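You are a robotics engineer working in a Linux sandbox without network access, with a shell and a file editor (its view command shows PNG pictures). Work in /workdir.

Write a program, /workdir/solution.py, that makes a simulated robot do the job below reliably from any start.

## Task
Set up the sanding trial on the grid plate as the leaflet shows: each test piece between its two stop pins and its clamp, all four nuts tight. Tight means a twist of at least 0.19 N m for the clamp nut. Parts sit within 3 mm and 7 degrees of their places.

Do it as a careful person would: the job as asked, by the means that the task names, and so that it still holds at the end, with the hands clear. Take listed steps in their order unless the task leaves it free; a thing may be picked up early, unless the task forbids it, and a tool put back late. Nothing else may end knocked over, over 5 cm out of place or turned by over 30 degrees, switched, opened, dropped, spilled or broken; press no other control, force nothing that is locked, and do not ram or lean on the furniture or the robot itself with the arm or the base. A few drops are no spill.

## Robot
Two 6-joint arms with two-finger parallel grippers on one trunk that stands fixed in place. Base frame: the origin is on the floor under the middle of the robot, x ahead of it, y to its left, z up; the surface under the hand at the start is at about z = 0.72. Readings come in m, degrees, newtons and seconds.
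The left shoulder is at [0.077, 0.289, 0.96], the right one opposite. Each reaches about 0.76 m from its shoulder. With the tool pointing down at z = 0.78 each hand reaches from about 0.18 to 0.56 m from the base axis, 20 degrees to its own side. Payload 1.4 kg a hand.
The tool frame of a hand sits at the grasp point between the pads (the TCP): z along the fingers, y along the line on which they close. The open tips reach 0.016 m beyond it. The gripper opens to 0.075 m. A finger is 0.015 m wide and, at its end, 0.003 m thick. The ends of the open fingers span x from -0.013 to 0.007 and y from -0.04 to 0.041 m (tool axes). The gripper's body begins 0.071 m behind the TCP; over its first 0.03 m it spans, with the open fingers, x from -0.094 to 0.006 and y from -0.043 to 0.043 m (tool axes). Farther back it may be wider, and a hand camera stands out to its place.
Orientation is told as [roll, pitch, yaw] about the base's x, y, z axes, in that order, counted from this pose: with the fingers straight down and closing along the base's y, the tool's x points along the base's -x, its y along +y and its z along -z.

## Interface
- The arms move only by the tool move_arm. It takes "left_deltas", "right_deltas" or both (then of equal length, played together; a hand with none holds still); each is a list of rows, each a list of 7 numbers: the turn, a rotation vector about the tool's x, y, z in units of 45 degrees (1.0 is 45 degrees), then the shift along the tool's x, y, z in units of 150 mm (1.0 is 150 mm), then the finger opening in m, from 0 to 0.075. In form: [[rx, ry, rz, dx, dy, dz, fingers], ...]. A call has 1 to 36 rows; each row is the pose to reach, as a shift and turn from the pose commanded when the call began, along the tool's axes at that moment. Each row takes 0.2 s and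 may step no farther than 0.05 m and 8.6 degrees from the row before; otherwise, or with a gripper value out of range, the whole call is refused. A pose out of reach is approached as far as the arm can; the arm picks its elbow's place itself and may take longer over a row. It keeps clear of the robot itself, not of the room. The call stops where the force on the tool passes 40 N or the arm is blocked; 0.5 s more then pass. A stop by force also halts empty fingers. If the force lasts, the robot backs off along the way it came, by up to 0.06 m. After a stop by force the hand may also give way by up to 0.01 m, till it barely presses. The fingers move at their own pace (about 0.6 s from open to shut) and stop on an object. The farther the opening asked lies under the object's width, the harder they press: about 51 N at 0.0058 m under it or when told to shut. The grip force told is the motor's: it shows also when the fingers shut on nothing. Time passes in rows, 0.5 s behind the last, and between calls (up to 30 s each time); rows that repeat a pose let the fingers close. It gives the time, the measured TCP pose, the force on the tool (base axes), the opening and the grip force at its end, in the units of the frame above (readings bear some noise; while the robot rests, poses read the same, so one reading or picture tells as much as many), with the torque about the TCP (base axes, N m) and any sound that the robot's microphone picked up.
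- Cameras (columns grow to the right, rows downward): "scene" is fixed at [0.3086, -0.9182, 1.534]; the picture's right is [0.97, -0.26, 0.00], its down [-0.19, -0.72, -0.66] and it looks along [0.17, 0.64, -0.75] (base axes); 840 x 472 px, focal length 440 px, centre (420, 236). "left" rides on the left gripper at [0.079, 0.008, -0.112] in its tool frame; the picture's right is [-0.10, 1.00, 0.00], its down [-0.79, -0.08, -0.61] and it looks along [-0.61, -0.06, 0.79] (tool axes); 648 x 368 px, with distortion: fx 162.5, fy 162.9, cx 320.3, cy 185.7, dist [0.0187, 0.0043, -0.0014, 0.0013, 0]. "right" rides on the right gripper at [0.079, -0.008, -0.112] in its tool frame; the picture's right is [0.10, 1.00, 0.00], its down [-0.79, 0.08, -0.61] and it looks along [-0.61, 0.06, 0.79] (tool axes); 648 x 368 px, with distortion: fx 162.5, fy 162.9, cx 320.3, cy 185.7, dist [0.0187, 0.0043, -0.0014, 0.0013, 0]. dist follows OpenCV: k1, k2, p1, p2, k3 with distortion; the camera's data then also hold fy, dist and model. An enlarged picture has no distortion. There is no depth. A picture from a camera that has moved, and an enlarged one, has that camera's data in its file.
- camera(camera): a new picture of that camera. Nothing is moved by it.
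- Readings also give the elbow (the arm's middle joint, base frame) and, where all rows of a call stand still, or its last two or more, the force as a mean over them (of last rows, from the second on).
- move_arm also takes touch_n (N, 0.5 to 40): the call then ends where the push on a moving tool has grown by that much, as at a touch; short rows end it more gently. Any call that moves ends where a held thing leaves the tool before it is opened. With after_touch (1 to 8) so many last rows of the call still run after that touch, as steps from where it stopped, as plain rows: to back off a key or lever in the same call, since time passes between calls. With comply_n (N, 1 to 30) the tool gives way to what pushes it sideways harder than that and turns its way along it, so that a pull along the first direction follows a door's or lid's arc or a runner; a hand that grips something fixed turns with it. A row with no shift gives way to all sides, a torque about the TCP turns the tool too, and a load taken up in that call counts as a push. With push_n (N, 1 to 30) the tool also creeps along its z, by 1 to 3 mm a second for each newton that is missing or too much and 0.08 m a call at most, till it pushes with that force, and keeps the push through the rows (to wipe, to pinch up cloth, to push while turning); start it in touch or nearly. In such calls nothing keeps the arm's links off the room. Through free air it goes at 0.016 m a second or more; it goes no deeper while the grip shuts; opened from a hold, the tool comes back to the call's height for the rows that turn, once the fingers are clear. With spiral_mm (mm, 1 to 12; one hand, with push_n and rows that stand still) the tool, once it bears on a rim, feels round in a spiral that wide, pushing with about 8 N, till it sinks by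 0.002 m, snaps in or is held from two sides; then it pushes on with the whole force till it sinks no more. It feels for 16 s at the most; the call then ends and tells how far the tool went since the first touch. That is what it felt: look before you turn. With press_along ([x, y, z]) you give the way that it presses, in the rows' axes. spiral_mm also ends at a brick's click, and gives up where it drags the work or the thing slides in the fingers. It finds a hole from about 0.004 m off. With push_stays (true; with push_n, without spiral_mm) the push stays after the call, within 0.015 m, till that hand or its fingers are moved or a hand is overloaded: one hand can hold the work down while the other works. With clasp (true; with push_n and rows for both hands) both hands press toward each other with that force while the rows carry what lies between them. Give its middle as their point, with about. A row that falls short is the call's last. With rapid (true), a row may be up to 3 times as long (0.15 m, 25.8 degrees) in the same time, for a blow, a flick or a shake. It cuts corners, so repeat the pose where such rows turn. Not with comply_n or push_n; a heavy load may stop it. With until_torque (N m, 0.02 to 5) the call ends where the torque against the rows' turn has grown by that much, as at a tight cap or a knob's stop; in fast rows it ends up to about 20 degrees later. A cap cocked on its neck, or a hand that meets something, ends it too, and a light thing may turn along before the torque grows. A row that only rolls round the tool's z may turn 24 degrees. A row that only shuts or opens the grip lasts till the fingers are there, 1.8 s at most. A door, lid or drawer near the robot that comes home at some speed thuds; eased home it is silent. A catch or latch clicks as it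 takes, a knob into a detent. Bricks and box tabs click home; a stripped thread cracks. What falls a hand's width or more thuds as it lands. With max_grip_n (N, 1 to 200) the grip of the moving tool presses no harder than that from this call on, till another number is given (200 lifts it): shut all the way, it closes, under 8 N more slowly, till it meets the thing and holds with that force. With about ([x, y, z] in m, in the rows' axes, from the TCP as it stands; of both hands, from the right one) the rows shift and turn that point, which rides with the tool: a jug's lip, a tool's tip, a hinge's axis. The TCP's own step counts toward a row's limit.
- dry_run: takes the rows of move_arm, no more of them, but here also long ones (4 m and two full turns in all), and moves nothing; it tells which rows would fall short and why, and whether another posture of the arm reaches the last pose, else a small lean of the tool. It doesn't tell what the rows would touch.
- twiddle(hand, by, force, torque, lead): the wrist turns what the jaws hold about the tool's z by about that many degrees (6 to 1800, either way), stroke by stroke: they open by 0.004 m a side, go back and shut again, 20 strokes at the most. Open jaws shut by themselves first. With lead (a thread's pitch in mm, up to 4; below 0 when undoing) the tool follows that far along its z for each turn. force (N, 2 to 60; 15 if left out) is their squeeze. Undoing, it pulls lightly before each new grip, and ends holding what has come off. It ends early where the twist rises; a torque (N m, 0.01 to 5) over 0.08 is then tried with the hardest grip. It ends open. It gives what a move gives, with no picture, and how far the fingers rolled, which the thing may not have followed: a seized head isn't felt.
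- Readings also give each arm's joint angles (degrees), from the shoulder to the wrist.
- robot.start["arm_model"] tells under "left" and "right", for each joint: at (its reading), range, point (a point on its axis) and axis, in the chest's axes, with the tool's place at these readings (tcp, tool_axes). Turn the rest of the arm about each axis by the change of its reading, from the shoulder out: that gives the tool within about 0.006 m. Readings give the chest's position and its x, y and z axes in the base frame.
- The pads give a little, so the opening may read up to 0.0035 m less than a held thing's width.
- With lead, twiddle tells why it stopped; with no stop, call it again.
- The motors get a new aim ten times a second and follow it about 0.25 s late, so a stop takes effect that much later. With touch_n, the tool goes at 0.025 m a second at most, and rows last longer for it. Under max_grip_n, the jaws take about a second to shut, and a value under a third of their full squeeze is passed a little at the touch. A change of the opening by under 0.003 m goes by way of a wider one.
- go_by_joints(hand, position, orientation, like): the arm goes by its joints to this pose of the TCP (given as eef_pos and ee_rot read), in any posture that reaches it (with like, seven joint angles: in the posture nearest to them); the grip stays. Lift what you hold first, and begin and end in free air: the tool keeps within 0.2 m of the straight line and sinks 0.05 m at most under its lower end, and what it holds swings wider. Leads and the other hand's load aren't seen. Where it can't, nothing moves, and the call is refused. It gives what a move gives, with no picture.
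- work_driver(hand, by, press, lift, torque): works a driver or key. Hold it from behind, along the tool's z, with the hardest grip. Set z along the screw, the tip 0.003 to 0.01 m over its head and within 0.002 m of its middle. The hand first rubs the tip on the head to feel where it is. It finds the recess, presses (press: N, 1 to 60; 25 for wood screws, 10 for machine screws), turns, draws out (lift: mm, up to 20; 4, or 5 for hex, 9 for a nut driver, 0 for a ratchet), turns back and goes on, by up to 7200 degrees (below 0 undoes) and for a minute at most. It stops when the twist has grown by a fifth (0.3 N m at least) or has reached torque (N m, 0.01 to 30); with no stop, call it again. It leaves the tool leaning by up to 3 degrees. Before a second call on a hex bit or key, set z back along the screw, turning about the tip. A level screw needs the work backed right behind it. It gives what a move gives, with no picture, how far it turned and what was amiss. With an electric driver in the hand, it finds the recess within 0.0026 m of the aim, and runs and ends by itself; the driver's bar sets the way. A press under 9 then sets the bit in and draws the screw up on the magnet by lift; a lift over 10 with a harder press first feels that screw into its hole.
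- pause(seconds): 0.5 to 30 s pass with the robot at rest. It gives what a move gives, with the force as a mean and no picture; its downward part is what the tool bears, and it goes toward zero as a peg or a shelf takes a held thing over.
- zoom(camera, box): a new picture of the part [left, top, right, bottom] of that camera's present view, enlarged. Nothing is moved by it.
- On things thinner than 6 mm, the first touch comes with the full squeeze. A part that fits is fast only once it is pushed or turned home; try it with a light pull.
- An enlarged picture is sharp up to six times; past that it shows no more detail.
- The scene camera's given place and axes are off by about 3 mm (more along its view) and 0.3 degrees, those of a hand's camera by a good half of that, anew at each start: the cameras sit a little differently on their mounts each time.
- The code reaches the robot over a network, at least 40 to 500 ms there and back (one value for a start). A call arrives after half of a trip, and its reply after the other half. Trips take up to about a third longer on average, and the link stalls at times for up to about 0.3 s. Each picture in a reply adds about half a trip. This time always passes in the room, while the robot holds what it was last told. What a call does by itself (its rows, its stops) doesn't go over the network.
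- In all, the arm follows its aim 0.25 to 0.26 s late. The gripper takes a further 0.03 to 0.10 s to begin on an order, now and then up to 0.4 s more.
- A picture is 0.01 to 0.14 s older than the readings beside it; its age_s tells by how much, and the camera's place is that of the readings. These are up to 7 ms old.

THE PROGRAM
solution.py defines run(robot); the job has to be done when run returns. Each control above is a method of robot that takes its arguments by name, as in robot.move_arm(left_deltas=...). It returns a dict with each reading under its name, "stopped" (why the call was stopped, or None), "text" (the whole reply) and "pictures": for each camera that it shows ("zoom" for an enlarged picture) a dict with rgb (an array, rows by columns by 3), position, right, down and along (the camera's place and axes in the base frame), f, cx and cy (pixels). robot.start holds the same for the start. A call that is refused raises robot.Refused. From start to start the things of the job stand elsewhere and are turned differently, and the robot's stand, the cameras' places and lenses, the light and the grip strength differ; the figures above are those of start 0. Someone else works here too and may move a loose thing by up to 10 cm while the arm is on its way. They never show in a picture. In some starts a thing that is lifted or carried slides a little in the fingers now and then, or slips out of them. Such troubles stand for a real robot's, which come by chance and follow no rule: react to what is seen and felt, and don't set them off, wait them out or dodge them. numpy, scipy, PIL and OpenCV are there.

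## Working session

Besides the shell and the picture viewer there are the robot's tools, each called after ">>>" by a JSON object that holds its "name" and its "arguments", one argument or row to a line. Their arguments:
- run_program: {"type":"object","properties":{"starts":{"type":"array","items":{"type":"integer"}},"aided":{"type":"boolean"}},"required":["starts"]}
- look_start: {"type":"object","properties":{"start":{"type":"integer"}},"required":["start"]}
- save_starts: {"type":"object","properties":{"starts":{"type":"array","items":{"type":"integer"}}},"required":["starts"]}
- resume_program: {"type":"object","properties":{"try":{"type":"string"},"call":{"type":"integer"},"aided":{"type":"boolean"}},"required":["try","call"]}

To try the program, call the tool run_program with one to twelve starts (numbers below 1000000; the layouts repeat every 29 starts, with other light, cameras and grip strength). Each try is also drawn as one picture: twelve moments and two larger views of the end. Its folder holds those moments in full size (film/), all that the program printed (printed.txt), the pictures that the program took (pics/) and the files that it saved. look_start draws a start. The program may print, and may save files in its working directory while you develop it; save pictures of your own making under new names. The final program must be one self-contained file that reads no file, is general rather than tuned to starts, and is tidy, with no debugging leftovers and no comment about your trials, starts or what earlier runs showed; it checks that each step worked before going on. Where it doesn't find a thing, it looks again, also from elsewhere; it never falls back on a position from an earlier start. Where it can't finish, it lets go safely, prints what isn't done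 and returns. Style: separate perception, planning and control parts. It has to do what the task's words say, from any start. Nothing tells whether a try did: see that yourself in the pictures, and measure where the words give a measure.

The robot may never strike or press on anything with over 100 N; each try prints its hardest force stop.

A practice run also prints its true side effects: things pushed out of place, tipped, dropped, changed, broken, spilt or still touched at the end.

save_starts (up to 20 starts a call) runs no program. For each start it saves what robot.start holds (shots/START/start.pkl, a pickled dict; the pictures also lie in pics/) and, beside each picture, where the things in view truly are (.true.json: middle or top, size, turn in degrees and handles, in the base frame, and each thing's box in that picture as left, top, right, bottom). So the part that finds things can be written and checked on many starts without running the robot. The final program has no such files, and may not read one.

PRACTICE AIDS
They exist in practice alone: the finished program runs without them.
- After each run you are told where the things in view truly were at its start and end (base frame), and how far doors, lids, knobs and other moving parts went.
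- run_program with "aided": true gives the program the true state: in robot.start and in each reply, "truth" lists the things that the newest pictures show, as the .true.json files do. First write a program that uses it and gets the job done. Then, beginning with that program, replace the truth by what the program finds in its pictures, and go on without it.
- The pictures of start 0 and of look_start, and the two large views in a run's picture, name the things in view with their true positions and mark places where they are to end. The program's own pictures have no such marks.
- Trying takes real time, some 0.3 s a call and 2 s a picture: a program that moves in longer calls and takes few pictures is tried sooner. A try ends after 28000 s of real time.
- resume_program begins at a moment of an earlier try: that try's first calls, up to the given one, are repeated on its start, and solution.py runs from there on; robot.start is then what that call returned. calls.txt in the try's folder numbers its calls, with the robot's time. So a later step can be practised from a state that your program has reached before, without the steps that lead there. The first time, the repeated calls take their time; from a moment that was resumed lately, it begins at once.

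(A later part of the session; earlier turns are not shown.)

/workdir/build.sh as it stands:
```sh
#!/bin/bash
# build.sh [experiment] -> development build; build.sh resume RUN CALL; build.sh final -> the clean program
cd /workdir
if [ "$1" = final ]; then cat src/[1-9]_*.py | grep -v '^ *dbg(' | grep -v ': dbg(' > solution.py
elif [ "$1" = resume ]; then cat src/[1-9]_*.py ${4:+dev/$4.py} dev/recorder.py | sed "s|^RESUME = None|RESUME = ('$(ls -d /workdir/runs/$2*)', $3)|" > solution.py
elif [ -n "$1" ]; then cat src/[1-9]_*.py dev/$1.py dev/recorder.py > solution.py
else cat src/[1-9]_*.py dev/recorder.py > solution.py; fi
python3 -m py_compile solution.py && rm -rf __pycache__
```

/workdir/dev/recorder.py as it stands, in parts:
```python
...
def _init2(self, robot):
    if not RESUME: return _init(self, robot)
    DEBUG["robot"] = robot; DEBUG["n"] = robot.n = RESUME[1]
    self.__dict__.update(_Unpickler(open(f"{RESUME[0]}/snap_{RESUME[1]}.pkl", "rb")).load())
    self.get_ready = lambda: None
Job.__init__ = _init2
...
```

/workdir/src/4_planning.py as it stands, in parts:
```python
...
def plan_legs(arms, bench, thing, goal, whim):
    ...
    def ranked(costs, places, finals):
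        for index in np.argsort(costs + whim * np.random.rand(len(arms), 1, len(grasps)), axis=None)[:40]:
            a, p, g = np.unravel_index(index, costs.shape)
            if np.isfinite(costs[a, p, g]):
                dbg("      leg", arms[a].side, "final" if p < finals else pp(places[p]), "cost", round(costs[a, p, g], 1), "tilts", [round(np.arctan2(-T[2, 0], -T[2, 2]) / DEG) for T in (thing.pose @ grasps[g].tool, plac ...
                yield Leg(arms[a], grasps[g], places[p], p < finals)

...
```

```bash
cd /workdir && cat src/6_job.py
```

```text
# ======================================================================================
# The job
# ======================================================================================

THREAD_LEAD = 1.25 * MM
SLACK_TORQUE, TIGHT_TORQUE = 0.16, 0.38     # N m as the wrist reads them, its own friction included

# Where the hands look from, in the base frame: x, y, z, yaw and tilt.
LOOKOUTS = {
    "right": [(0.32, -0.22, 0.96, 0, 10), (0.30, -0.50, 0.96, -10, 5), (0.46, -0.50, 0.96, -10, 20),
              (0.32, -0.68, 0.96, -30, 15), (0.48, -0.25, 0.96, 0, 20), (0.26, -0.36, 0.93, 0, -15)],
    "left": [(0.32, 0.04, 0.96, -25, 15), (0.30, 0.22, 0.96, 0, 5), (0.48, 0.10, 0.96, -20, 25),
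             (0.42, 0.34, 0.96, 0, 15), (0.26, 0.12, 0.93, -20, -15)],
}
KINDS = (RACK, PIN, CLAMP, NUT) + PIECES


class Job:
    def __init__(self, robot):
        self.robot = robot
        self.right, self.left = self.arms = [Arm(robot, "right"), Arm(robot, "left")]
        self.bench = Bench()
        self.steps = leaflet_steps()
        self.done = {}

    # ---- getting to know the bench

    def use(self, arm):
        """Clears the way for an arm."""
        for other in self.arms:
            if other is not arm:
                other.park()

    def prepare(self, arm):
        """Finds the plate and teaches the arm how its readings relate to it."""
        self.use(arm)
        mounted = False
        for spot in LOOKOUTS[arm.side]:
            arm.travel(arm.in_base(*spot), grip=OPEN)
            mounted = mounted or arm.fix_mount()
            plate = find_plate(arm.look())
            if plate is not None:
                break
        else:
            raise Trouble("the grid plate was not found")
        dbg("   plate at", pp(plate))
        arm.calibration = Calibration(arm.chain, plate, arm.angles)
        for x, y, z, turn, tilt in ((0, 0.12, 0.12, 0, 10), (0, 0.12, 0.08, 55, 0), (0.04, 0.08, 0.08, 0, 35),
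                                    (-0.02, 0.12, 0.07, -55, 0), (-0.06, 0.14, 0.07, 0, -15)):
            goal = arm.facing((x, y * arm.outward, z), turn * DEG, tilt * DEG)
            if arm.calibration.reading_for(goal):
                arm.travel(goal)
                arm.ready |= arm.fix_on_plate(arm.look(), [])
                mounted = mounted or arm.fix_mount()
        if not arm.ready:
            raise Trouble(f"the {arm.side} camera could not make out the plate's holes")

    def glance(self, arm, kinds=KINDS):
        """Takes a wide picture, to correct the hand's pose and to see what lies around."""
        view, held = arm.look(), [arm.held] * bool(arm.held)
        arm.fix_on_plate(view, self.bench.placed + self.bench.loose + held)
        if kinds:
            self.bench.notice(view.without(held), kinds)

    def survey(self, arm, enough, least=0):
        """Looks around from one place after another until enough() holds."""
        for count, spot in enumerate(LOOKOUTS[arm.side]):
            if count >= least and enough():
                break
            self.use(arm)
            arm.travel(arm.in_base(*spot), grip=OPEN)
            self.glance(arm)
        for t in self.bench.loose: dbg("   knows", t.kind.name, pp(arm.calibration.plate @ frame(t.middle, t.pose[:3, :3])), round(t.score, 2))

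    def look_over(self, point):
        """Brings one camera after another to where it sees a point well, and yields its arm."""
        for turn, height in ((0, 0.07), (60, 0.09), (-60, 0.09)):
            for arm in sorted(self.arms, key=lambda arm: np.linalg.norm(arm.shoulder - point) - 0.1 * (not arm.parked)):
                goals = [arm.facing((*point[:2], height), turn * DEG, tilt * DEG) for tilt in (0, 20, 40, -20)]
                goals = [goal for goal in goals if arm.is_easy(goal)]
                if goals:
                    self.use(arm)
                    arm.travel(goals[0], grip=OPEN)
                    yield arm
                    break

    def look_for(self, lost):
        """Looks for a thing that has got away, around where it last was."""
        self.bench.fallen.add(lost.kind)
        for arm in self.look_over(lost.middle):
            self.glance(arm)
            for t in self.bench.of_kind(lost.kind): dbg("   knows", t.kind.name, pp(frame(t.middle, t.pose[:3, :3])), round(t.score, 2))
            if len(self.bench.of_kind(lost.kind)) >= self.wanted(lost.kind):
                break

    def wanted(self, kind):
        return sum(step.kind is kind for step in self.steps if step not in self.done)

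    def find(self, kind, goal):
        """A loose thing of a kind: a fallen one first, else the handiest."""
        for _ in range(2):
            for arm in self.arms[::-1] if kind in PIECES else self.arms:
                if not self.bench.of_kind(kind):
                    self.survey(arm, lambda: self.bench.of_kind(kind))
            if self.bench.of_kind(kind):
                return min(self.bench.of_kind(kind), key=lambda thing: np.linalg.norm(thing.middle - self.right.shoulder)
                           + 0.3 * distance(thing.pose, goal) + thing.upright)
            self.bench.fallen.add(kind)
        raise Missing(f"no loose {kind.name} was found")

    # ---- taking and carrying

    def spot(self, arm, thing, height):
        """Measures a thing that lies before the hand at about this height."""
        view = self.bench.clear_view(arm.look_closely(thing), thing)
        start = Thing(thing.kind, slid(thing.pose, view.pose, height), seated=thing.seated)
        seen = max((refine_resting(view, start, reach * MM) for reach in (3, 7)), key=lambda t: t.score)
        dbg("      spot", tw(twist_between(thing.pose, seen.pose, thing.middle)), round(seen.score, 2), "z", round(seen.pose[2, 3] / MM, 1))
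        if seen.score < 0.55:
            self.bench.loose.remove(thing)
            raise Moved(f"the {thing.kind.name} is not where it was seen")
        thing.pose = seen.pose

    def pick(self, arm, thing, grasp):
        planned = Thing(thing.kind, thing.pose)
        arm.travel(thing.pose @ grasp.tool, grip=grasp.opening)
        self.glance(arm)
        if (thing not in self.bench.loose or not same_place(thing, planned) or abs(thing.turned_from(planned.pose)) > 15 * DEG
                or clearance((thing.pose @ grasp.tool)[None], grasp.opening, self.bench.around(thing))[0] < -1 * MM):
            raise Moved(f"the {thing.kind.name} is not where it was seen")
        height = thing.pose[2, 3]
        self.spot(arm, thing, height)
        goal = thing.pose @ grasp.tool
        arm.move(shifted(goal, z=thing.corners[:, 2].max() + 5 * MM - lowest(goal)))
        self.spot(arm, thing, height)
        arm.settle(thing.pose @ grasp.tool, 1.5 * MM)
        self.spot(arm, thing, height)
        before = inv(thing.pose) @ arm.pose
        arm.set_grip(0)
        dbg("      closed", arm.opening, arm.force)
        self.bench.loose.remove(thing)
        if abs(arm.opening - grasp.width) > 6 * MM:
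            arm.set_grip(grasp.opening)
            raise Lost(thing, "was missed by the fingers")
        arm.take(thing, before @ frame((0, apply(inv(before), thing.kind.middle)[1], 0)))
        self.check_hold(arm)
        thing.seated = False
        arm.move(shifted(arm.pose, z=15 * MM), arm.raised(arm.pose), step=5 * MM)
        dbg("      lifted", arm.opening, arm.force)

    def check_hold(self, arm):
        """Measures how the thing sits in the fingers, where it may have slid."""
        thing = arm.held
        view, swivel = arm.look_closely(thing), 4.0 if thing.kind is CLAMP else 1.0
        seen = refine(view, thing, (1.0, 0.7, 0.7, 1.0, 0.7, swivel), 4 * MM, arm.pose[:3, :3])
        slid_on = refine(view, thing, (2.5, 0.7, 4.0, 1.5, 8.0, swivel), 8 * MM, arm.pose[:3, :3])
        for t in (seen, slid_on): dbg("      hold", tw(twist_between(inv(arm.hold), inv(arm.pose) @ t.pose, apply(inv(arm.pose), thing.middle))), round(t.score, 2))
        if slid_on.score > seen.score + 0.12:
            seen = slid_on
        if seen.score > 0.5:
            arm.take(thing, inv(seen.pose) @ arm.pose)

    def fetch(self, kind, goal, whim):
        """Takes a thing so that it can go to the goal, putting it down to change the grasp if need be."""
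        for _ in range(4):
            thing = self.find(kind, goal)
            for leg in plan_legs(self.arms, self.bench, thing, goal, whim):
                arm, start, end = leg.arm, thing.pose @ leg.grasp.tool, leg.place @ leg.grasp.tool
                self.use(arm)
                arm.rise()
                low = shifted(start, x=-8 * MM, z=-8 * MM)
                if arm.can_reach(arm.raised(start), low, arm.raised(start), arm.raised(end), end):
                    break
            else:
                raise Trouble(f"no way was found to bring the {kind.name} to its place")
            self.pick(arm, thing, leg.grasp)
            if leg.final:
                return arm, leg.place
            self.put_down(arm, leg.place)
        raise Trouble(f"the {kind.name} could not be brought to its place")

    def bring(self, arm, place):
        arm.travel(place @ arm.hold)
        self.glance(arm)
        self.check_hold(arm)

    def put_down(self, arm, place):
        """Puts the held thing on the table."""
        thing = arm.held
        self.bring(arm, place)
        arm.move(shifted(place, z=7 * MM) @ arm.hold)
        self.sink(arm, place, -4 * MM)
        arm.let_go()
        thing.pose = frame((*thing.pose[:2, 3], place[2, 3]), place[:3, :3])
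        self.bench.loose.append(thing)
        arm.rise()

    # ---- fitting

    def line_up(self, arm, place, within):
        """Lowers the held thing to a place in free air, by sight, so that the joints keep moving one way."""
        for count, height in enumerate((7, 3, 0, -0.7, 7, 3, 0, -0.7, 7, 3, 0)):
            arm.move(shifted(place, z=height * MM) @ arm.hold, step=6 * MM)
            self.glance(arm, ())
            miss = twist_between(arm.held.pose, place, place[:3, 3])
            dbg("      line up", height, tw(miss), arm.force)
            if height < 4 and np.linalg.norm(miss[:2]) < within + 0.08 * MM * count and np.linalg.norm(miss[3:]) < 1 * DEG:
                return

    def sink(self, arm, place, height):
        """Lowers the held thing straight down to a height over its place; tells how high it has stayed."""
        arm.move(shifted(arm.pose, z=place[2, 3] + height - arm.held.pose[2, 3]), step=2 * MM, touching=True)
        dbg("      sink", round(height / MM), tw(twist_between(place, arm.held.pose, place[:3, 3])), arm.force)
        return arm.held.pose[2, 3] - place[2, 3]

    def fit_in(self, arm, place, mouth, is_in):
        """Lowers the held thing into a hole or over a stud, met at the height of mouth, until is_in() holds."""
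        self.bring(arm, place)
        for attempt in range(8):
            aside = 0.7 * np.sqrt(attempt) * MM * np.array([np.cos(2.4 * attempt), np.sin(2.4 * attempt)])
            self.line_up(arm, shifted(place, *aside, mouth + 3 * MM), 0.7 * MM)
            if is_in(self.sink(arm, place, mouth - 8 * MM)):
                return
            arm.move(shifted(arm.pose, z=place[2, 3] + mouth + 12 * MM - arm.held.pose[2, 3]), step=5 * MM)
            self.check_hold(arm)
        raise Trouble(f"the {arm.held.kind.name} does not go into its place")

    def slide_home(self, arm, place, mouth):
        self.fit_in(arm, place, mouth, lambda height: height < mouth - 4 * MM
                    and any(self.sink(arm, place, -depth * MM) < 3 * MM for depth in (3, 7)))

    def lay_against_pins(self, arm, place):
        self.bring(arm, place)
        arm.move(shifted(place, x=-5 * MM, z=24 * MM) @ arm.hold)
        self.line_up(arm, shifted(place, x=-3 * MM, z=4 * MM), 1.0 * MM)
        arm.move(shifted(place, x=1 * MM, z=2 * MM) @ arm.hold, step=1 * MM, touching=True)
        self.sink(arm, place, -3 * MM)

    def measure(self, arm, kind, place, height=0.0):
        """The thing that is expected at a place, as the camera finds it there."""
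        self.glance(arm, ())
        thing = Thing(kind, shifted(place, z=height), seated=kind is PIN)
        view = self.bench.clear_view(arm.look_closely(thing), thing)
        spread = (3, 3, 0.3, 0.1, 0.1, 5) if kind in PIECES else (0.5, 0.5, 3, 0.1, 0.1, 5 if kind is CLAMP else 0.01)
        seen = max((refine(view, thing, spread, reach * MM) for reach in (3, 7)), key=lambda t: t.score)
        dbg("   measured", kind.name, tw(twist_between(place, seen.pose, place[:3, 3])), round(seen.score, 2))
        return seen

    def accept(self, seen, step):
        """Books a thing as placed if it sits well within the tolerance, else as loose or lost."""
        if seen.score < 0.45:
            raise Lost(seen, "is not to be seen at its place")
        if np.linalg.norm((seen.pose - step.place)[:3, 3]) > 2.3 * MM or abs(seen.turned_from(step.place)) > 4.5 * DEG:
            self.bench.loose.append(seen)
            raise Moved(f"the {seen.kind.name} does not sit well")
        self.bench.placed.append(seen)
        self.done[step] = seen

    # ---- tightening

    def stroke(self, arm, tools):
        """Turns the held nut through these tool poses; tells whether it has become tight."""
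        def ahead():
            yaws = np.unwrap([yaw_of(tool) for tool in tools])
            return tools[np.argmin(np.abs(wrap(yaws - yaw_of(arm.pose)))) + 1:]

        left = tools[1:]
        while left:
            arm.move(left[0], touching=True)
            dbg("         twist", round(yaw_of(arm.pose) / DEG), arm.torque, arm.force)
            if arm.torque[2] > TIGHT_TORQUE:
                return True
            left = left[1:]
            if left and arm.torque[2] < SLACK_TORQUE:
                arm.move(*left[::-1][::3][::-1], touching=True, until_torque=0.27)
                left = ahead()
                dbg("         twist", round(yaw_of(arm.pose) / DEG), arm.torque, arm.force)
        return False

    def screw_on(self, arm, place):
        """Sets the held nut on its stud and turns it, stroke by stroke, until it is tight."""
        nut, mouth = arm.held, STUD.size[2] - place[2, 3]
        turns = turning_range(arm, place, arm.hold)
        self.bring(arm, place)
        for cut in (0, 3, 6, 10):
            turns = turns[cut:len(turns) - cut]
            if len(turns) < 9:
                raise Trouble(f"the {arm.side} hand has no room to turn the nut")
            if arm.can_reach(*[shifted(place, z=mouth) @ level(0, 0, 0, turn) @ arm.hold for turn in turns[::4]]):
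                break
        dbg("      turns", (turns[[0, -1]] + yaw_of(place @ arm.hold)) / DEG)
        self.fit_in(arm, place @ level(0, 0, 0, turns[0]), mouth, lambda height: height < mouth - 1.2 * MM)
        height, upright = nut.pose[2, 3] - place[2, 3], level(0, 0, 9.5 * MM, yaw_of(arm.hold)) @ frame(tool_axes(0, 0) @ -PAD, tool_axes(0, 0))
        gain = THREAD_LEAD * (turns[0] - turns[-1]) / (2 * np.pi)
        for _ in range(int(1.5 * mouth / gain)):
            tools = [shifted(place, z=height - 3 * MM) @ level(0, 0, 0, turn) @ arm.hold for turn in turns]
            tight = self.stroke(arm, tools)
            height = nut.pose[2, 3] - place[2, 3]
            dbg("      stroke", tight, tw(twist_between(place, nut.pose, place[:3, 3]))[:5], arm.force, arm.opening)
            arm.move(arm.pose, touching=True)
            arm.let_go(14 * MM)
            if tight:
                return
            tools = [shifted(place, z=height + 2 * MM) @ level(0, 0, 0, turn) @ upright for turn in turns]
            arm.move(*tools[::3][::-1])
            seen = self.measure(arm, NUT, place, height)
            if seen.score < 0.45:
                raise Lost(seen, "has come off its stud")
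            height = seen.pose[2, 3] - place[2, 3]
            arm.settle(shifted(place, z=height) @ level(0, 0, 0, turns[0]) @ upright, 1.2 * MM)
            arm.set_grip(0)
            arm.take(nut, upright)
        raise Trouble("the nut does not get tight")

    # ---- the steps

    def carry_out(self, step, whim):
        arm, place = self.fetch(step.kind, step.place, whim)
        if step.kind is PIN:
            self.slide_home(arm, place, -PIN.corners[:, 2].min())
        elif step.kind is CLAMP:
            self.slide_home(arm, place, STUD.size[2])
        elif step.kind is NUT:
            self.screw_on(arm, place)
        else:
            self.lay_against_pins(arm, place)
        arm.let_go()
        arm.rise()
        self.accept(self.measure(arm, step.kind, place), step)

    def free_hands(self):
        """Puts down on the table whatever a hand still holds, and lifts the hands clear."""
        for arm in self.arms:
            arm.rise()
            if arm.held:
                thing = arm.held
                places = free_places(self.bench, thing, thing.pose)
                costs = efforts(arm, thing.kind, places, [Grasp(arm.hold, arm.opening)], self.bench.around())[:, 0]
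                self.put_down(arm, places[np.argmin(costs + 3 * np.array([distance(p, thing.pose) for p in places]))])

    def attempt(self, step):
        """Carries a step out, starting it anew when it goes wrong."""
        lost, failures = None, 0
        for _ in range(10):
            dbg("STEP", step.kind.name, step.letter)
            try:
                self.free_hands()
                if lost:
                    self.look_for(lost)
                lost = None
                return self.carry_out(step, failures)
            except (Trouble, self.robot.Refused) as trouble:
                dbg("!!", trouble)
                lost, reason = getattr(trouble, "thing", lost), trouble
                failures += not isinstance(trouble, Moved)
                if isinstance(trouble, Missing):
                    break
        raise Trouble(reason)

    def get_ready(self):
        self.prepare(self.left)
        self.survey(self.left, lambda: all(self.bench.of_kind(kind) for kind in PIECES), 3)
        self.prepare(self.right)
        self.survey(self.right, lambda: all(len(self.bench.of_kind(k)) >= self.wanted(k) for k in (PIN, CLAMP, NUT)), 3)

    def do(self):
        self.get_ready()
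        for step in self.steps:
            if step not in self.done:
                self.attempt(step)


def run(robot):
    job = Job(robot)
    for part in (job.do, job.free_hands, lambda: job.use(None)):
        try:
            part()
        except (Trouble, robot.Refused) as trouble:
            print("Stopped:", trouble)
    for step in job.steps:
        if step not in job.done:
            print(f"Not done: {step.kind.name} at {step.letter}")
```

```bash
cd /workdir && sed -i 's/    self.get_ready = lambda: None/    Job.get_ready = lambda self: None/' dev/recorder.py && cat dev/sum.sh && ./build.sh resume 022_start7 378 && grep -n "^RESUME" solution.py && ls runs/022_start7 | head -40
```

```text
#!/bin/bash
# sum.sh RUN [pattern] : the main events of tries
for d in /workdir/runs/$1*; do echo "== $d"; grep -E "${2:-STEP|!!|Trace|Error|REFUSED|>>}" $d/dbg.txt | sed 's/  */ /g' | cut -c1-${3:-150}; done
1704:RESUME = ('/workdir/runs/022_start7', 378)
calls.pkl
calls.txt
dbg.txt
film
film.png
pics
printed.txt
snap_120.pkl
snap_162.pkl
snap_226.pkl
snap_251.pkl
snap_286.pkl
snap_315.pkl
snap_344.pkl
snap_378.pkl
snap_46.pkl
snap_92.pkl
solution.py
```

>>> {"name": "resume_program", "arguments": {
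  "try": "022_start7",
  "call": 378
}}

```text
start 7: the program ran to its end; ended at 659 s after 164 calls; force stops 0; side effects: none; picture: runs/024_start7/film.png
truly, at the start (base frame, m): beech test piece middle [0.27, 0.135, 0.734], turned -95.0 degrees; stop pin middle [0.509, -0.352, 0.743], turned -78.0 degrees; stop pin middle [0.518, -0.391, 0.743], turned -78.0 degrees; side clamp middle [0.212, -0.371, 0.725], turned -113.0 degrees; primed test piece middle [0.327, 0.277, 0.734], turned -77.0 degrees; stop pin middle [0.526, -0.43, 0.743], turned -78.0 degrees; stop pin middle [0.534, -0.469, 0.743], turned -78.0 degrees; side clamp middle [0.213, -0.475, 0.725], turned -74.0 degrees; brass test piece middle [0.428, 0.157, 0.734], turned -105.0 degrees; stop pin middle [0.549, -0.344, 0.743], turned -78.0 degrees; stop pin middle [0.557, -0.383, 0.743], turned -78.0 degrees; side clamp middle [0.414, -0.33, 0.725], turned -69.0 degrees; lacquered test piece middle [0.584, 0.241, 0.734], turned -164.0 degrees; stop pin middle [0.565, -0.422, 0.743], turned -78.0 degrees; stop pin middle [0.573, -0.461, 0.743], turned -78.0 degrees; side clamp middle [0.312, -0.475, 0.725], turned -9.0 degrees
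truly, at the end (base frame, m): beech test piece middle [0.39, 0.043, 0.75], turned -90.0 degrees; stop pin middle [0.462, 0.06, 0.738], turned -29.0 degrees; stop pin middle [0.462, 0.028, 0.738], turned -29.0 degrees; side clamp middle [0.212, -0.371, 0.725], turned -113.0 degrees; primed test piece middle [0.373, -0.051, 0.75], turned -90.0 degrees; stop pin middle [0.43, -0.068, 0.738], turned -15.0 degrees; stop pin middle [0.366, -0.164, 0.738], turned -45.0 degrees; side clamp middle [0.213, -0.475, 0.725], turned -74.0 degrees; brass test piece middle [0.342, -0.152, 0.75], turned -91.0 degrees; stop pin middle [0.43, -0.036, 0.738], turned -30.0 degrees; stop pin middle [0.366, -0.132, 0.738], turned -44.0 degrees; side clamp middle [0.414, -0.33, 0.725], turned -69.0 degrees; lacquered test piece middle [0.584, 0.241, 0.734], turned -164.0 degrees; stop pin middle [0.398, -0.228, 0.738], turned -60.0 degrees; stop pin middle [0.398, -0.26, 0.738], turned -60.0 degrees; side clamp middle [0.312, -0.475, 0.725], turned -9.0 degrees
Stopped: the brass test piece is not where it was seen
Not done: brass test piece at C
Not done: lacquered test piece at D
Not done: clamp at A
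Not done: clamp at B
Not done: clamp at C
Not done: clamp at D
Not done: nut at A
Not done: nut at B
Not done: nut at C
Not done: nut at D
```

```bash
cd /workdir && grep -v "move miss" runs/024_start7/dbg.txt | sed 's/  */ /g' | cut -c1-170 | grep -v " plate \[" | head -120
```

```text
#378 0s STEP primed test piece B
#378 0s leg left final cost 0.2 tilts [0, 0] yaws 13 0 width 50
#382 415s spot [ 0.83 -0.1 -2.59 -0.01 0.05 -0.21] 0.98 z -18.8
#384 417s spot [-0.11 -0.11 0.29 0. 0.05 -0.06] 0.96 z -18.5
#385 419s settle [-0.39 -1.92 1.12 0.31 -0.03 -0.15] [ 0.4 -0.4 1.2]
#386 420s settle [ 0.11 0.03 1.15 -0.15 -0.14 0.11] [-1.3 0.8 -0.5]
#387 420s spot [-0.03 -0.38 0.6 0.02 0.01 0.01] 0.97 z -17.9
#388 422s closed 0.0495 [ 2.3 0.8 -0.1]
#389 422s hold [ 0.23 -0.07 0.61 -0.59 0.12 -0.11] 0.97
#389 422s hold [ 0.12 -0.08 0.88 -0.55 0.02 -0.15] 0.96
#390 426s lifted 0.0495 [ 0.5 0.6 -1.6]
#393 429s hold [-0.15 0. 0.27 0.19 0.12 -0.05] 0.77
#393 429s hold [-0.17 0.01 0.34 0.17 0.08 -0.07] 0.73
#396 432s line up 7 [ 2.61 -1.75 -5.83 -0.48 -0.25 -0.13] [-0.2 0.1 0. ]
#398 433s line up 3 [-1.17 -0.35 -3.43 -0.03 0.22 -0.14] [-2.2 2. -1.3]
#400 434s line up 0 [-0.72 -0.66 -1.36 0.01 0.2 0.01] [-0.6 0.6 -0.5]
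#402 438s sink -3 [ 1.74 0.89 -1.02 0.04 -0.11 -0.23] [ 3.2 -4.6 0.9]
#406 441s measured primed test piece [ 0.27 1.21 -0.24 0.01 0.08 -0.44] 0.77
#406 441s STEP brass test piece C
#406 441s leg left final cost 0.7 tilts [20, 20] yaws -15 0 width 50
#410 444s spot [ 0.16 -0.32 -0.7 -0.05 0.05 -0.24] 0.82 z -16.7
#412 446s spot [ 0.33 1. -0.11 0.04 0.1 0.35] 0.91 z -16.9
#413 448s settle [-0.42 1.21 1.42 -0.09 0.17 -0.08] [-0.5 -0.3 1.6]
#414 449s settle [ 1.63 0.01 -0.8 -0.03 -0.16 0.13] [ 1.2 -1.7 -1.4]
#415 450s settle [ 0.42 0.41 -0.63 0.02 0.04 0.12] [-0.8 0.1 0.3]
#416 450s spot [-0.03 -1.35 -0.52 0.05 0.09 -0.3 ] 0.51 z -17.4
#416 450s !! the brass test piece is not where it was seen
#416 450s STEP brass test piece C
#419 455s knows lacquered test piece [596.45 230. 735.18 -0. 0. 104.6 ] 0.87
#419 455s knows pin rack [ 538.55 -419.6 731.31 -0. 0. 10.3 ] 0.81
#419 455s knows nut [ 264.51 -533.46 728.98 0. 0. -1.2 ] 0.82
#419 455s knows nut [ 391.32 -499.15 728.93 -0. -0. -1.2 ] 0.81
#419 455s knows nut [ 365.42 -438.03 728.94 -0. -0. -1.2 ] 0.89
#419 455s knows clamp [ 310.72 -479.22 726.19 -0. -0. 79.1 ] 0.8
#419 455s knows clamp [ 210.25 -474.98 726.17 -0. -0. 15.2 ] 0.75
#419 455s knows clamp [ 210.94 -370.64 726.18 0. -0. -23.3 ] 0.78
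#419 455s knows nut [ 200.37 -537.82 728.99 0. -0. -1.2 ] 0.77
#419 455s knows brass test piece [437.99 150.15 735.17 0. 0. -15.2 ] 0.81
#419 455s leg left final cost 0.7 tilts [20, 20] yaws -14 0 width 50
#423 458s spot [ 0.45 -0.28 -0.97 -0.03 0.04 -0.21] 0.84 z -17.0
#425 460s spot [ 0.07 0.09 0.36 0.05 0.08 -0.08] 0.82 z -16.7
#426 462s settle [ 0.68 0.77 -0.04 -0.06 0.07 -0.02] [ 1.5 0.2 -3.2]
#427 462s spot [ 0.48 -1.33 0.23 0.02 0.09 -0.04] 0.61 z -16.4
#428 463s closed 0.0498 [-0.7 -0.4 1.4]
#429 463s hold [-0.67 -0.19 0.14 -0.14 1.38 -0.03] 0.7
#429 463s hold [-0.86 -0.18 0.41 -0.3 1.8 -0.16] 0.94
#430 467s lifted 0.0498 [ 0.4 -0.1 -5.9]
#434 471s hold [ 0.05 -0.01 -0.15 0.02 0.32 0.05] 0.83
#434 471s hold [ 0.05 -0.04 -0.13 0.15 0.27 0.18] 0.84
#437 475s line up 7 [ 0.08 0.43 -4.49 -0.41 0.17 0.2 ] [-2.4 3.4 -4. ]
#439 476s line up 3 [ 0.28 0.62 -2.41 0.08 0.07 0.02] [ 1.7 -4.5 -4.6]
#441 480s sink -3 [ 1.37 -1.9 -0.32 -0.53 -0.32 0.01] [-6.6 10. -1. ]
#445 483s measured brass test piece [ 1.2 -3.55 -0.33 0.03 -0. -0.57] 0.67
#445 483s !! the brass test piece does not sit well
#445 483s STEP brass test piece C
#445 483s leg right final cost 0.1 tilts [0, 0] yaws -1 0 width 50
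#450 494s spot [ 0.21 -0.7 -1.51 0.02 -0.07 -0.08] 0.46 z -1.8
#450 494s !! the brass test piece is not where it was seen
#450 494s STEP brass test piece C
#457 507s knows lacquered test piece [595.97 231.01 734.91 0. 0. 105.3 ] 0.9
#457 507s knows pin rack [ 539.52 -418.4 731.03 -0. 0. 10.4 ] 0.81
#457 507s knows nut [ 265.72 -532.83 728.7 0. 0. -1.1 ] 0.82
#457 507s knows nut [ 392.46 -498.26 728.65 -0. -0. -1.1 ] 0.81
#457 507s knows nut [ 366.43 -437.19 728.65 -0. -0. -1.1 ] 0.89
#457 507s knows clamp [ 311.81 -478.49 725.9 -0. -0. 79.2 ] 0.8
#457 507s knows clamp [ 211.34 -474.46 725.89 -0. -0. 15.3 ] 0.75
#457 507s knows clamp [ 211.81 -370.12 725.9 0. -0. -23.2 ] 0.78
#457 507s knows nut [ 201.58 -537.32 728.71 0. -0. -1.1 ] 0.77
#457 507s knows primed test piece [277.49 517.16 734.87 -0. -0. -1.3 ] 0.74
#457 507s knows brass test piece [ 346.75 -156.51 750.88 0. 0. -1.7 ] 0.9
#457 507s leg right final cost 0.1 tilts [0, 0] yaws -1 0 width 50
#462 516s spot [ 0.87 -0.31 -1.81 0.04 -0.07 0.02] 0.56 z -1.8
#464 517s spot [ 0.28 0.46 -0.11 0.08 -0.06 0.21] 0.42 z -1.9
#464 517s !! the brass test piece is not where it was seen
#464 517s STEP brass test piece C
#472 532s knows lacquered test piece [595.93 230.85 735.01 0. 0. 105.3 ] 0.9
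#472 532s knows pin rack [ 539.16 -418.56 731.13 -0. 0. 10.4 ] 0.81
#472 532s knows nut [ 265.35 -532.96 728.8 0. 0. -1.1 ] 0.82
#472 532s knows nut [ 392.1 -498.41 728.74 -0. -0. -1.1 ] 0.81
#472 532s knows nut [ 366.08 -437.34 728.75 -0. -0. -1.1 ] 0.89
#472 532s knows clamp [ 311.45 -478.63 726. -0. -0. 79.2 ] 0.8
#472 532s knows clamp [ 210.98 -474.59 725.99 -0. -0. 15.3 ] 0.75
#472 532s knows clamp [ 211.46 -370.26 726. 0. -0. -23.2 ] 0.78
#472 532s knows nut [ 201.22 -537.46 728.81 0. -0. -1.1 ] 0.77
#472 532s knows primed test piece [277.21 517.02 734.96 -0. -0. -1.3 ] 0.74
#472 532s knows brass test piece [ 346.39 -156.56 750.98 0. 0. -1.5 ] 0.95
#472 532s leg right final cost 0.1 tilts [0, 0] yaws 0 0 width 50
#477 541s spot [ 1.12 -0.37 -1.85 0.02 -0.06 -0.22] 0.62 z -1.9
#479 542s spot [-0.06 -0.12 0.34 0.07 -0.12 0.1 ] 0.49 z -1.5
#479 542s !! the brass test piece is not where it was seen
#479 542s STEP brass test piece C
#486 556s knows lacquered test piece [596.09 230.63 734.95 0. 0. 105.2 ] 0.91
#486 556s knows pin rack [ 539.14 -418.59 731.06 -0. 0. 10.4 ] 0.81
#486 556s knows nut [ 265.35 -533.03 728.73 0. 0. -1.1 ] 0.82
#486 556s knows nut [ 392.09 -498.46 728.68 -0. -0. -1.1 ] 0.81
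#486 556s knows nut [ 366.06 -437.39 728.68 -0. -0. -1.1 ] 0.89
#486 556s knows clamp [ 311.44 -478.69 725.94 -0. -0. 79.2 ] 0.8
#486 556s knows clamp [ 210.97 -474.66 725.92 -0. -0. 15.3 ] 0.75
#486 556s knows clamp [ 211.44 -370.33 725.93 0. -0. -23.2 ] 0.78
#486 556s knows nut [ 201.21 -537.53 728.74 0. -0. -1.1 ] 0.77
#486 556s knows primed test piece [279.16 516.46 734.9 -0. -0. -1.2 ] 0.78
#486 556s knows brass test piece [ 346.53 -156.33 750.91 0. -0. -1.8 ] 0.86
#486 556s leg right final cost 0.1 tilts [0, 0] yaws -1 0 width 50
#491 564s spot [ 0.7 -0.7 -1.81 0.04 -0.08 0.31] 0.42 z -1.8
#491 564s !! the brass test piece is not where it was seen
#491 564s STEP brass test piece C
#498 578s knows lacquered test piece [595.75 230.66 734.99 0. 0. 105. ] 0.93
#498 578s knows pin rack [ 538.91 -418.74 731.11 -0. 0. 10.4 ] 0.81
#498 578s knows nut [ 265.09 -533.12 728.78 0. 0. -1.1 ] 0.82
#498 578s knows nut [ 391.84 -498.57 728.72 -0. -0. -1.1 ] 0.81
#498 578s knows nut [ 365.83 -437.5 728.73 -0. -0. -1.1 ] 0.89
#498 578s knows clamp [ 311.2 -478.79 725.98 -0. -0. 79.2 ] 0.8
#498 578s knows clamp [ 210.72 -474.74 725.97 -0. -0. 15.3 ] 0.75
#498 578s knows clamp [ 211.22 -370.41 725.98 0. -0. -23.2 ] 0.78
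#498 578s knows nut [ 200.96 -537.61 728.79 0. -0. -1.1 ] 0.77
#498 578s knows primed test piece [268.04 517.08 734.95 -0. -0. -1.1 ] 0.73
#498 578s knows brass test piece [ 346.67 -156.67 750.99 0. -0. 176.5 ] 0.94
#498 578s leg right final cost 0.1 tilts [0, 0] yaws -2 0 width 50
#503 587s spot [ 0.2 -0.55 -1.7 -0.01 -0.09 1.79] 0.52 z -1.7
#503 587s !! the brass test piece is not where it was seen
```

View /workdir/runs/024_start7/film.png

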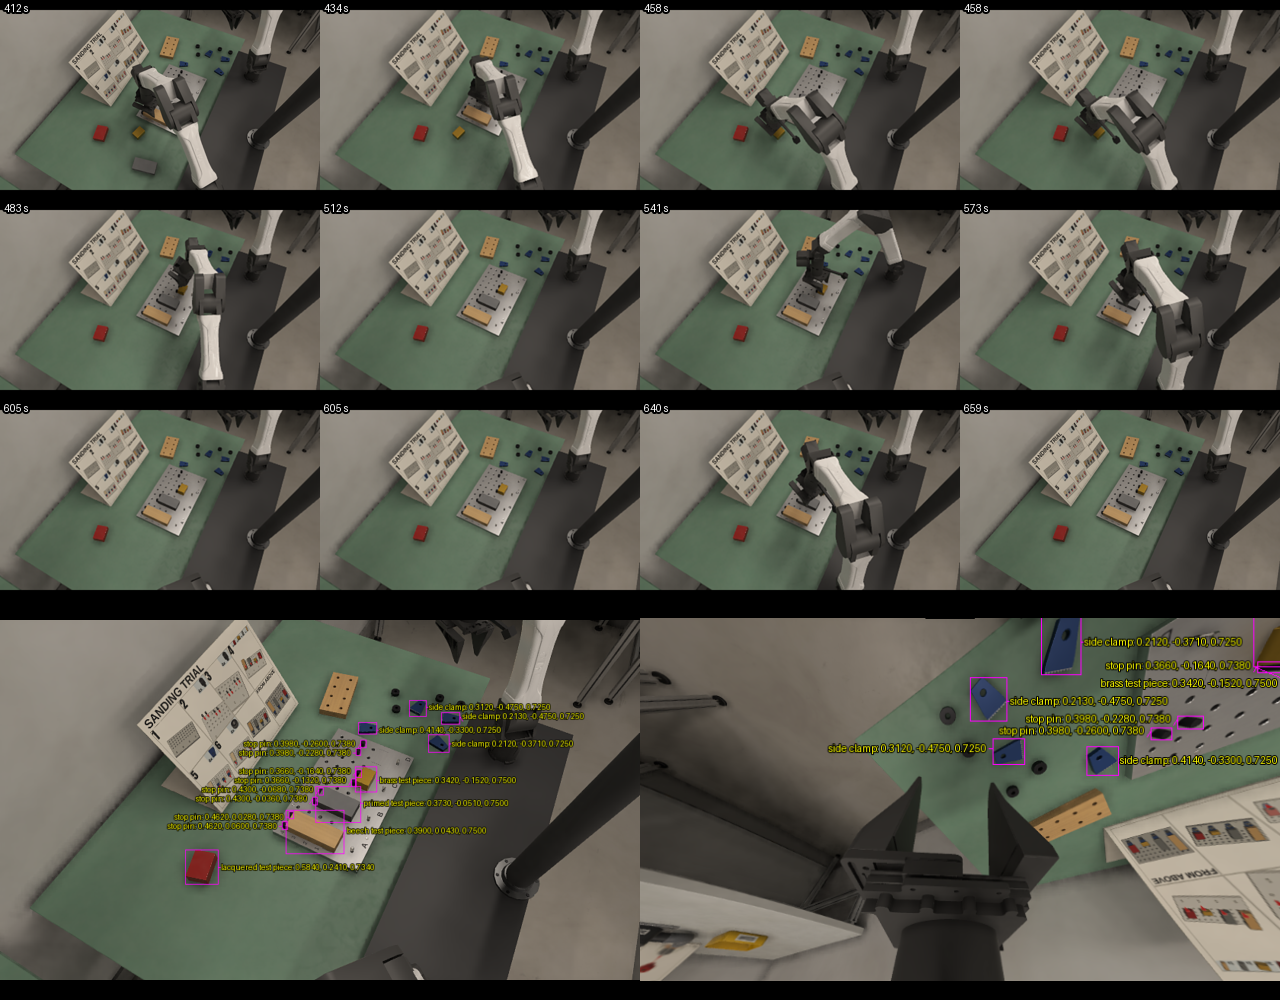

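```bash
cd /workdir && cat dev/show.py | head -80; cat dev/replay.py | head -70
```

```text
"""show.py RUN call call ... : replays a try with its own source and draws the fits made on these pictures."""
import sys; sys.path.insert(0,'/workdir/dev')
from replay import *
import io, contextlib
def collect(folder, want, current="current" in sys.argv):
    m = program() if current else program(source=folder + "/solution.py")
    got = {}; m.DEBUG["out"] = open("/tmp/show.txt", "w")
    look, refine = m.Arm.look, m.refine
    def look2(self, *a, **k):
        v = look(self, *a, **k); v.n = m.DEBUG["n"]
        if want(v.n): got[v.n] = {"view": v, "fits": [], "tool": self.pose, "opening": self.opening, "arm": self}
        return v
    def refine2(view, thing, *a, **k):
        r = refine(view, thing, *a, **k)
        if getattr(view, "n", None) in got: got[view.n]["fits"].append((view, m.Thing(thing.kind, thing.pose.copy()), m.Thing(r.kind, r.pose.copy(), r.score)))
        return r
    m.Arm.look, m.refine = look2, refine2
    return m, got
if __name__ == "__main__":
    folder = sorted(glob.glob("/workdir/runs/" + sys.argv[1] + "*"))[0]; calls = [int(a) for a in sys.argv[2:] if a.isdigit()]
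    m, got = collect(folder, lambda n: n in calls)
    with contextlib.redirect_stdout(io.StringIO()):
        try: m._run(Replay(folder, m.DEBUG, stop=max(calls)))
        except (End, m.Trouble) as e: pass
    ims = []
    for n in calls:
        if n not in got: print("no picture at", n); continue
        g = got[n]; v = g["view"]; im = draw(v, [], gamma=.65)
        if "raw" not in sys.argv:
            hid = g["fits"][-1][0].hidden if len(g["fits"]) == 1 else v.hidden
            cv2.drawContours(im, cv2.findContours(hid, cv2.RETR_LIST, cv2.CHAIN_APPROX_NONE)[0], -1, (0, 200, 255), 1)
            for vv, a, b in g["fits"]:
                draw(vv, a.solids, im, colour=(255, 255, 0)); draw(vv, b.solids, im, colour=(255, 0, 255) if b.score > .55 else (255, 0, 0))
        cv2.putText(im, str(n) + (" %.2f" % g["fits"][0][2].score if len(g["fits"]) == 1 else ""), (5, 20), 0, 0.7, (255, 255, 0), 2); ims.append(im)
    sheet(ims, 2 if len(ims) > 1 else 1, "show")
"""Replays a recorded try against the present source, offline."""
import pickle, sys, cv2, numpy as np, glob, os
def unpack(o):
    if isinstance(o, dict):
        return {k: (cv2.imdecode(np.frombuffer(v[1], np.uint8), cv2.IMREAD_COLOR) if k == "rgb" else unpack(v)) for k, v in o.items()}
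    return o
def records(path):
    with open(path, "rb") as f:
        while True:
            try: yield pickle.load(f)
            except EOFError: return
class End(BaseException): pass
class Refused(Exception): pass
class Replay:
    Refused = Refused
    def __init__(self, folder, debug, stop=None, hook=None):
        self.it = records(folder + "/calls.pkl"); self.start = unpack(next(self.it)); self.n = 0; self.debug = debug; self.stop = stop
        self.pics = {}; self.hook = hook
    def __getattr__(self, name):
        def call(**kw):
            if self.stop is not None and self.n >= self.stop: raise End("stop")
            try: n, k, r = next(self.it)
            except StopIteration: raise End("end of record")
            self.n += 1; self.debug["n"] = self.n
            if n != name: raise End(f"call {self.n}: recorded {n}, now {name}")
            if isinstance(r, str): raise Refused(r)
            r = unpack(r); self.debug["t"] = r.get("time_s", self.debug["t"]); self.debug["last"] = r
            return r
        return call
def program(extra=None, source=None):
    text = open(source).read() if source else "".join(open(f).read() for f in sorted(glob.glob("/workdir/src/[1-9]_*.py")) + ([f"/workdir/dev/{extra}.py"] if extra else []) + ["/workdir/dev/recorder.py"])
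    open("/tmp/prog.py", "w").write(text)
    import types
    m = types.ModuleType("prog"); sys.modules["prog"] = m
    exec(compile(text, "/tmp/prog.py", "exec"), m.__dict__)
    return m
def rgb_of(view): return np.clip(np.exp(view.log) - 6, 0, 255).astype(np.uint8)
def draw(view, solids, im=None, k=1, colour=(255, 0, 255), gamma=1.0):
    if im is None:
        im = cv2.resize((255 * (rgb_of(view) / 255.) ** gamma).astype(np.uint8), None, fx=k, fy=k, interpolation=cv2.INTER_CUBIC)
    for s in solids:
        p = np.clip((view.pixels(s) + 0.5) * k - 0.5, -5000, 5000)
        cv2.polylines(im, [cv2.convexHull(np.round(p * 16).astype(np.int32))], True, colour, 1, cv2.LINE_AA, shift=4)
    return im
def sheet(ims, cols, name):
    h = max(i.shape[0] for i in ims); w = max(i.shape[1] for i in ims)
    out = np.zeros((h * -(-len(ims) // cols), w * cols, 3), np.uint8)
    for n, i in enumerate(ims): out[n // cols * h:n // cols * h + i.shape[0], n % cols * w:n % cols * w + i.shape[1]] = i
    cv2.imwrite(f"/workdir/pics/{name}.png", out[:, :, ::-1])
if __name__ == "__main__":
    m = program()
    try: m._run(Replay(sys.argv[1], m.DEBUG))
    except End as e: print("END", e)
```

```bash
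cd /workdir && sed -i 's/whim \* np.random.rand(len(arms), 1, len(grasps))/whim * np.random.default_rng(whim).random((len(arms), 1, len(grasps)))/' src/4_planning.py && python3 dev/show.py 024 416 427 429 445 450 464
```

```text
(no output)
```

View /workdir/pics/show.png

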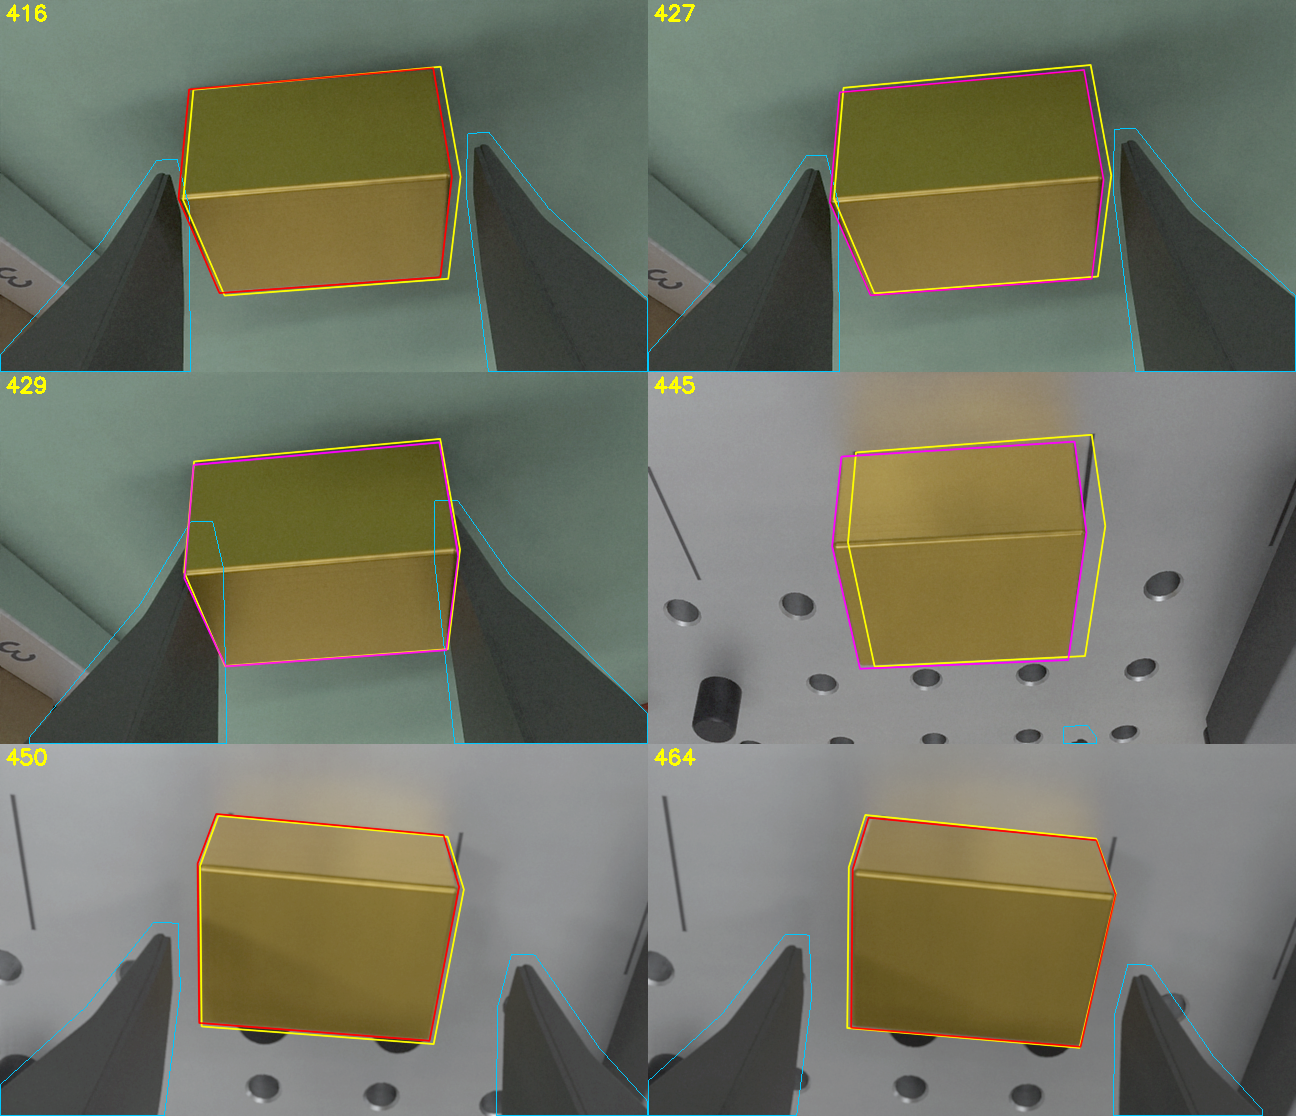

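```bash
cd /workdir && grep -E "^#(43[5-9]|44[0-5]) " runs/024_start7/dbg.txt | sed 's/  */ /g' | cut -c1-150; sed -n '/^45[0-9]/p' runs/024_start7/calls.txt | cut -c1-100 | head -10; python3 dev/show.py 024 453 455 457 raw
```

```text
#435 473s move miss [-0.33 3.16 -0.94 0.46 0.16 0.07] way 16 [-2.6 4.6 -4.8]
#436 475s move miss [-0.1 -1.16 -2.31 0.13 -0.02 0.06] way 13 [-2.4 3.4 -4. ]
#437 475s plate [ 0.34 -0.41 0.2 -0.28 0.15 0.28] sd [0.14 0.16 0.2 ] 0.85 7
#437 475s line up 7 [ 0.08 0.43 -4.49 -0.41 0.17 0.2 ] [-2.4 3.4 -4. ]
#438 476s move miss [-1.38 -1.28 -0.12 -0.19 0.07 -0.07] way 3 [ 1.7 -4.5 -4.6]
#439 476s plate [-0.94 -0.62 0.5 -0.12 0.14 -0.04] sd [0.13 0.15 0.18] 0.93 7
#439 476s line up 3 [ 0.28 0.62 -2.41 0.08 0.07 0.02] [ 1.7 -4.5 -4.6]
#440 478s move miss [ 0.45 -2.67 2.78 -0.5 -0.35 -0.01] way 6 [-2.5 3.4 -4.2]
#441 480s move miss [-0.14 0.98 2.69 -0.04 0.02 0.02] way 8 [-6.6 10. -1. ]
#441 480s sink -3 [ 1.37 -1.9 -0.32 -0.53 -0.32 0.01] [-6.6 10. -1. ]
#443 483s move miss [ 8.01 -9.68 21.99 -2.78 -2.3 0.04] way 32 [ 3. -6. -1.5]
#444 483s plate [-0.38 -1.64 2.06 -0.4 -0.02 -0.07] sd [0.2 0.14 0.23] 0.92 13
#445 483s measured brass test piece [ 1.2 -3.55 -0.33 0.03 -0. -0.57] 0.67
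#445 483s !! the brass test piece does not sit well
#445 483s STEP brass test piece C
#445 483s leg right final cost 0.1 tilts [0, 0] yaws -1 0 width 50
450 494.1 s zoom
451 497.9 s move_arm
452 502.3 s move_arm
453 502.4 s camera
454 504.8 s move_arm
455 504.9 s camera
456 507.4 s move_arm
457 507.5 s camera
458 511.9 s move_arm
459 512.1 s dry_run
```

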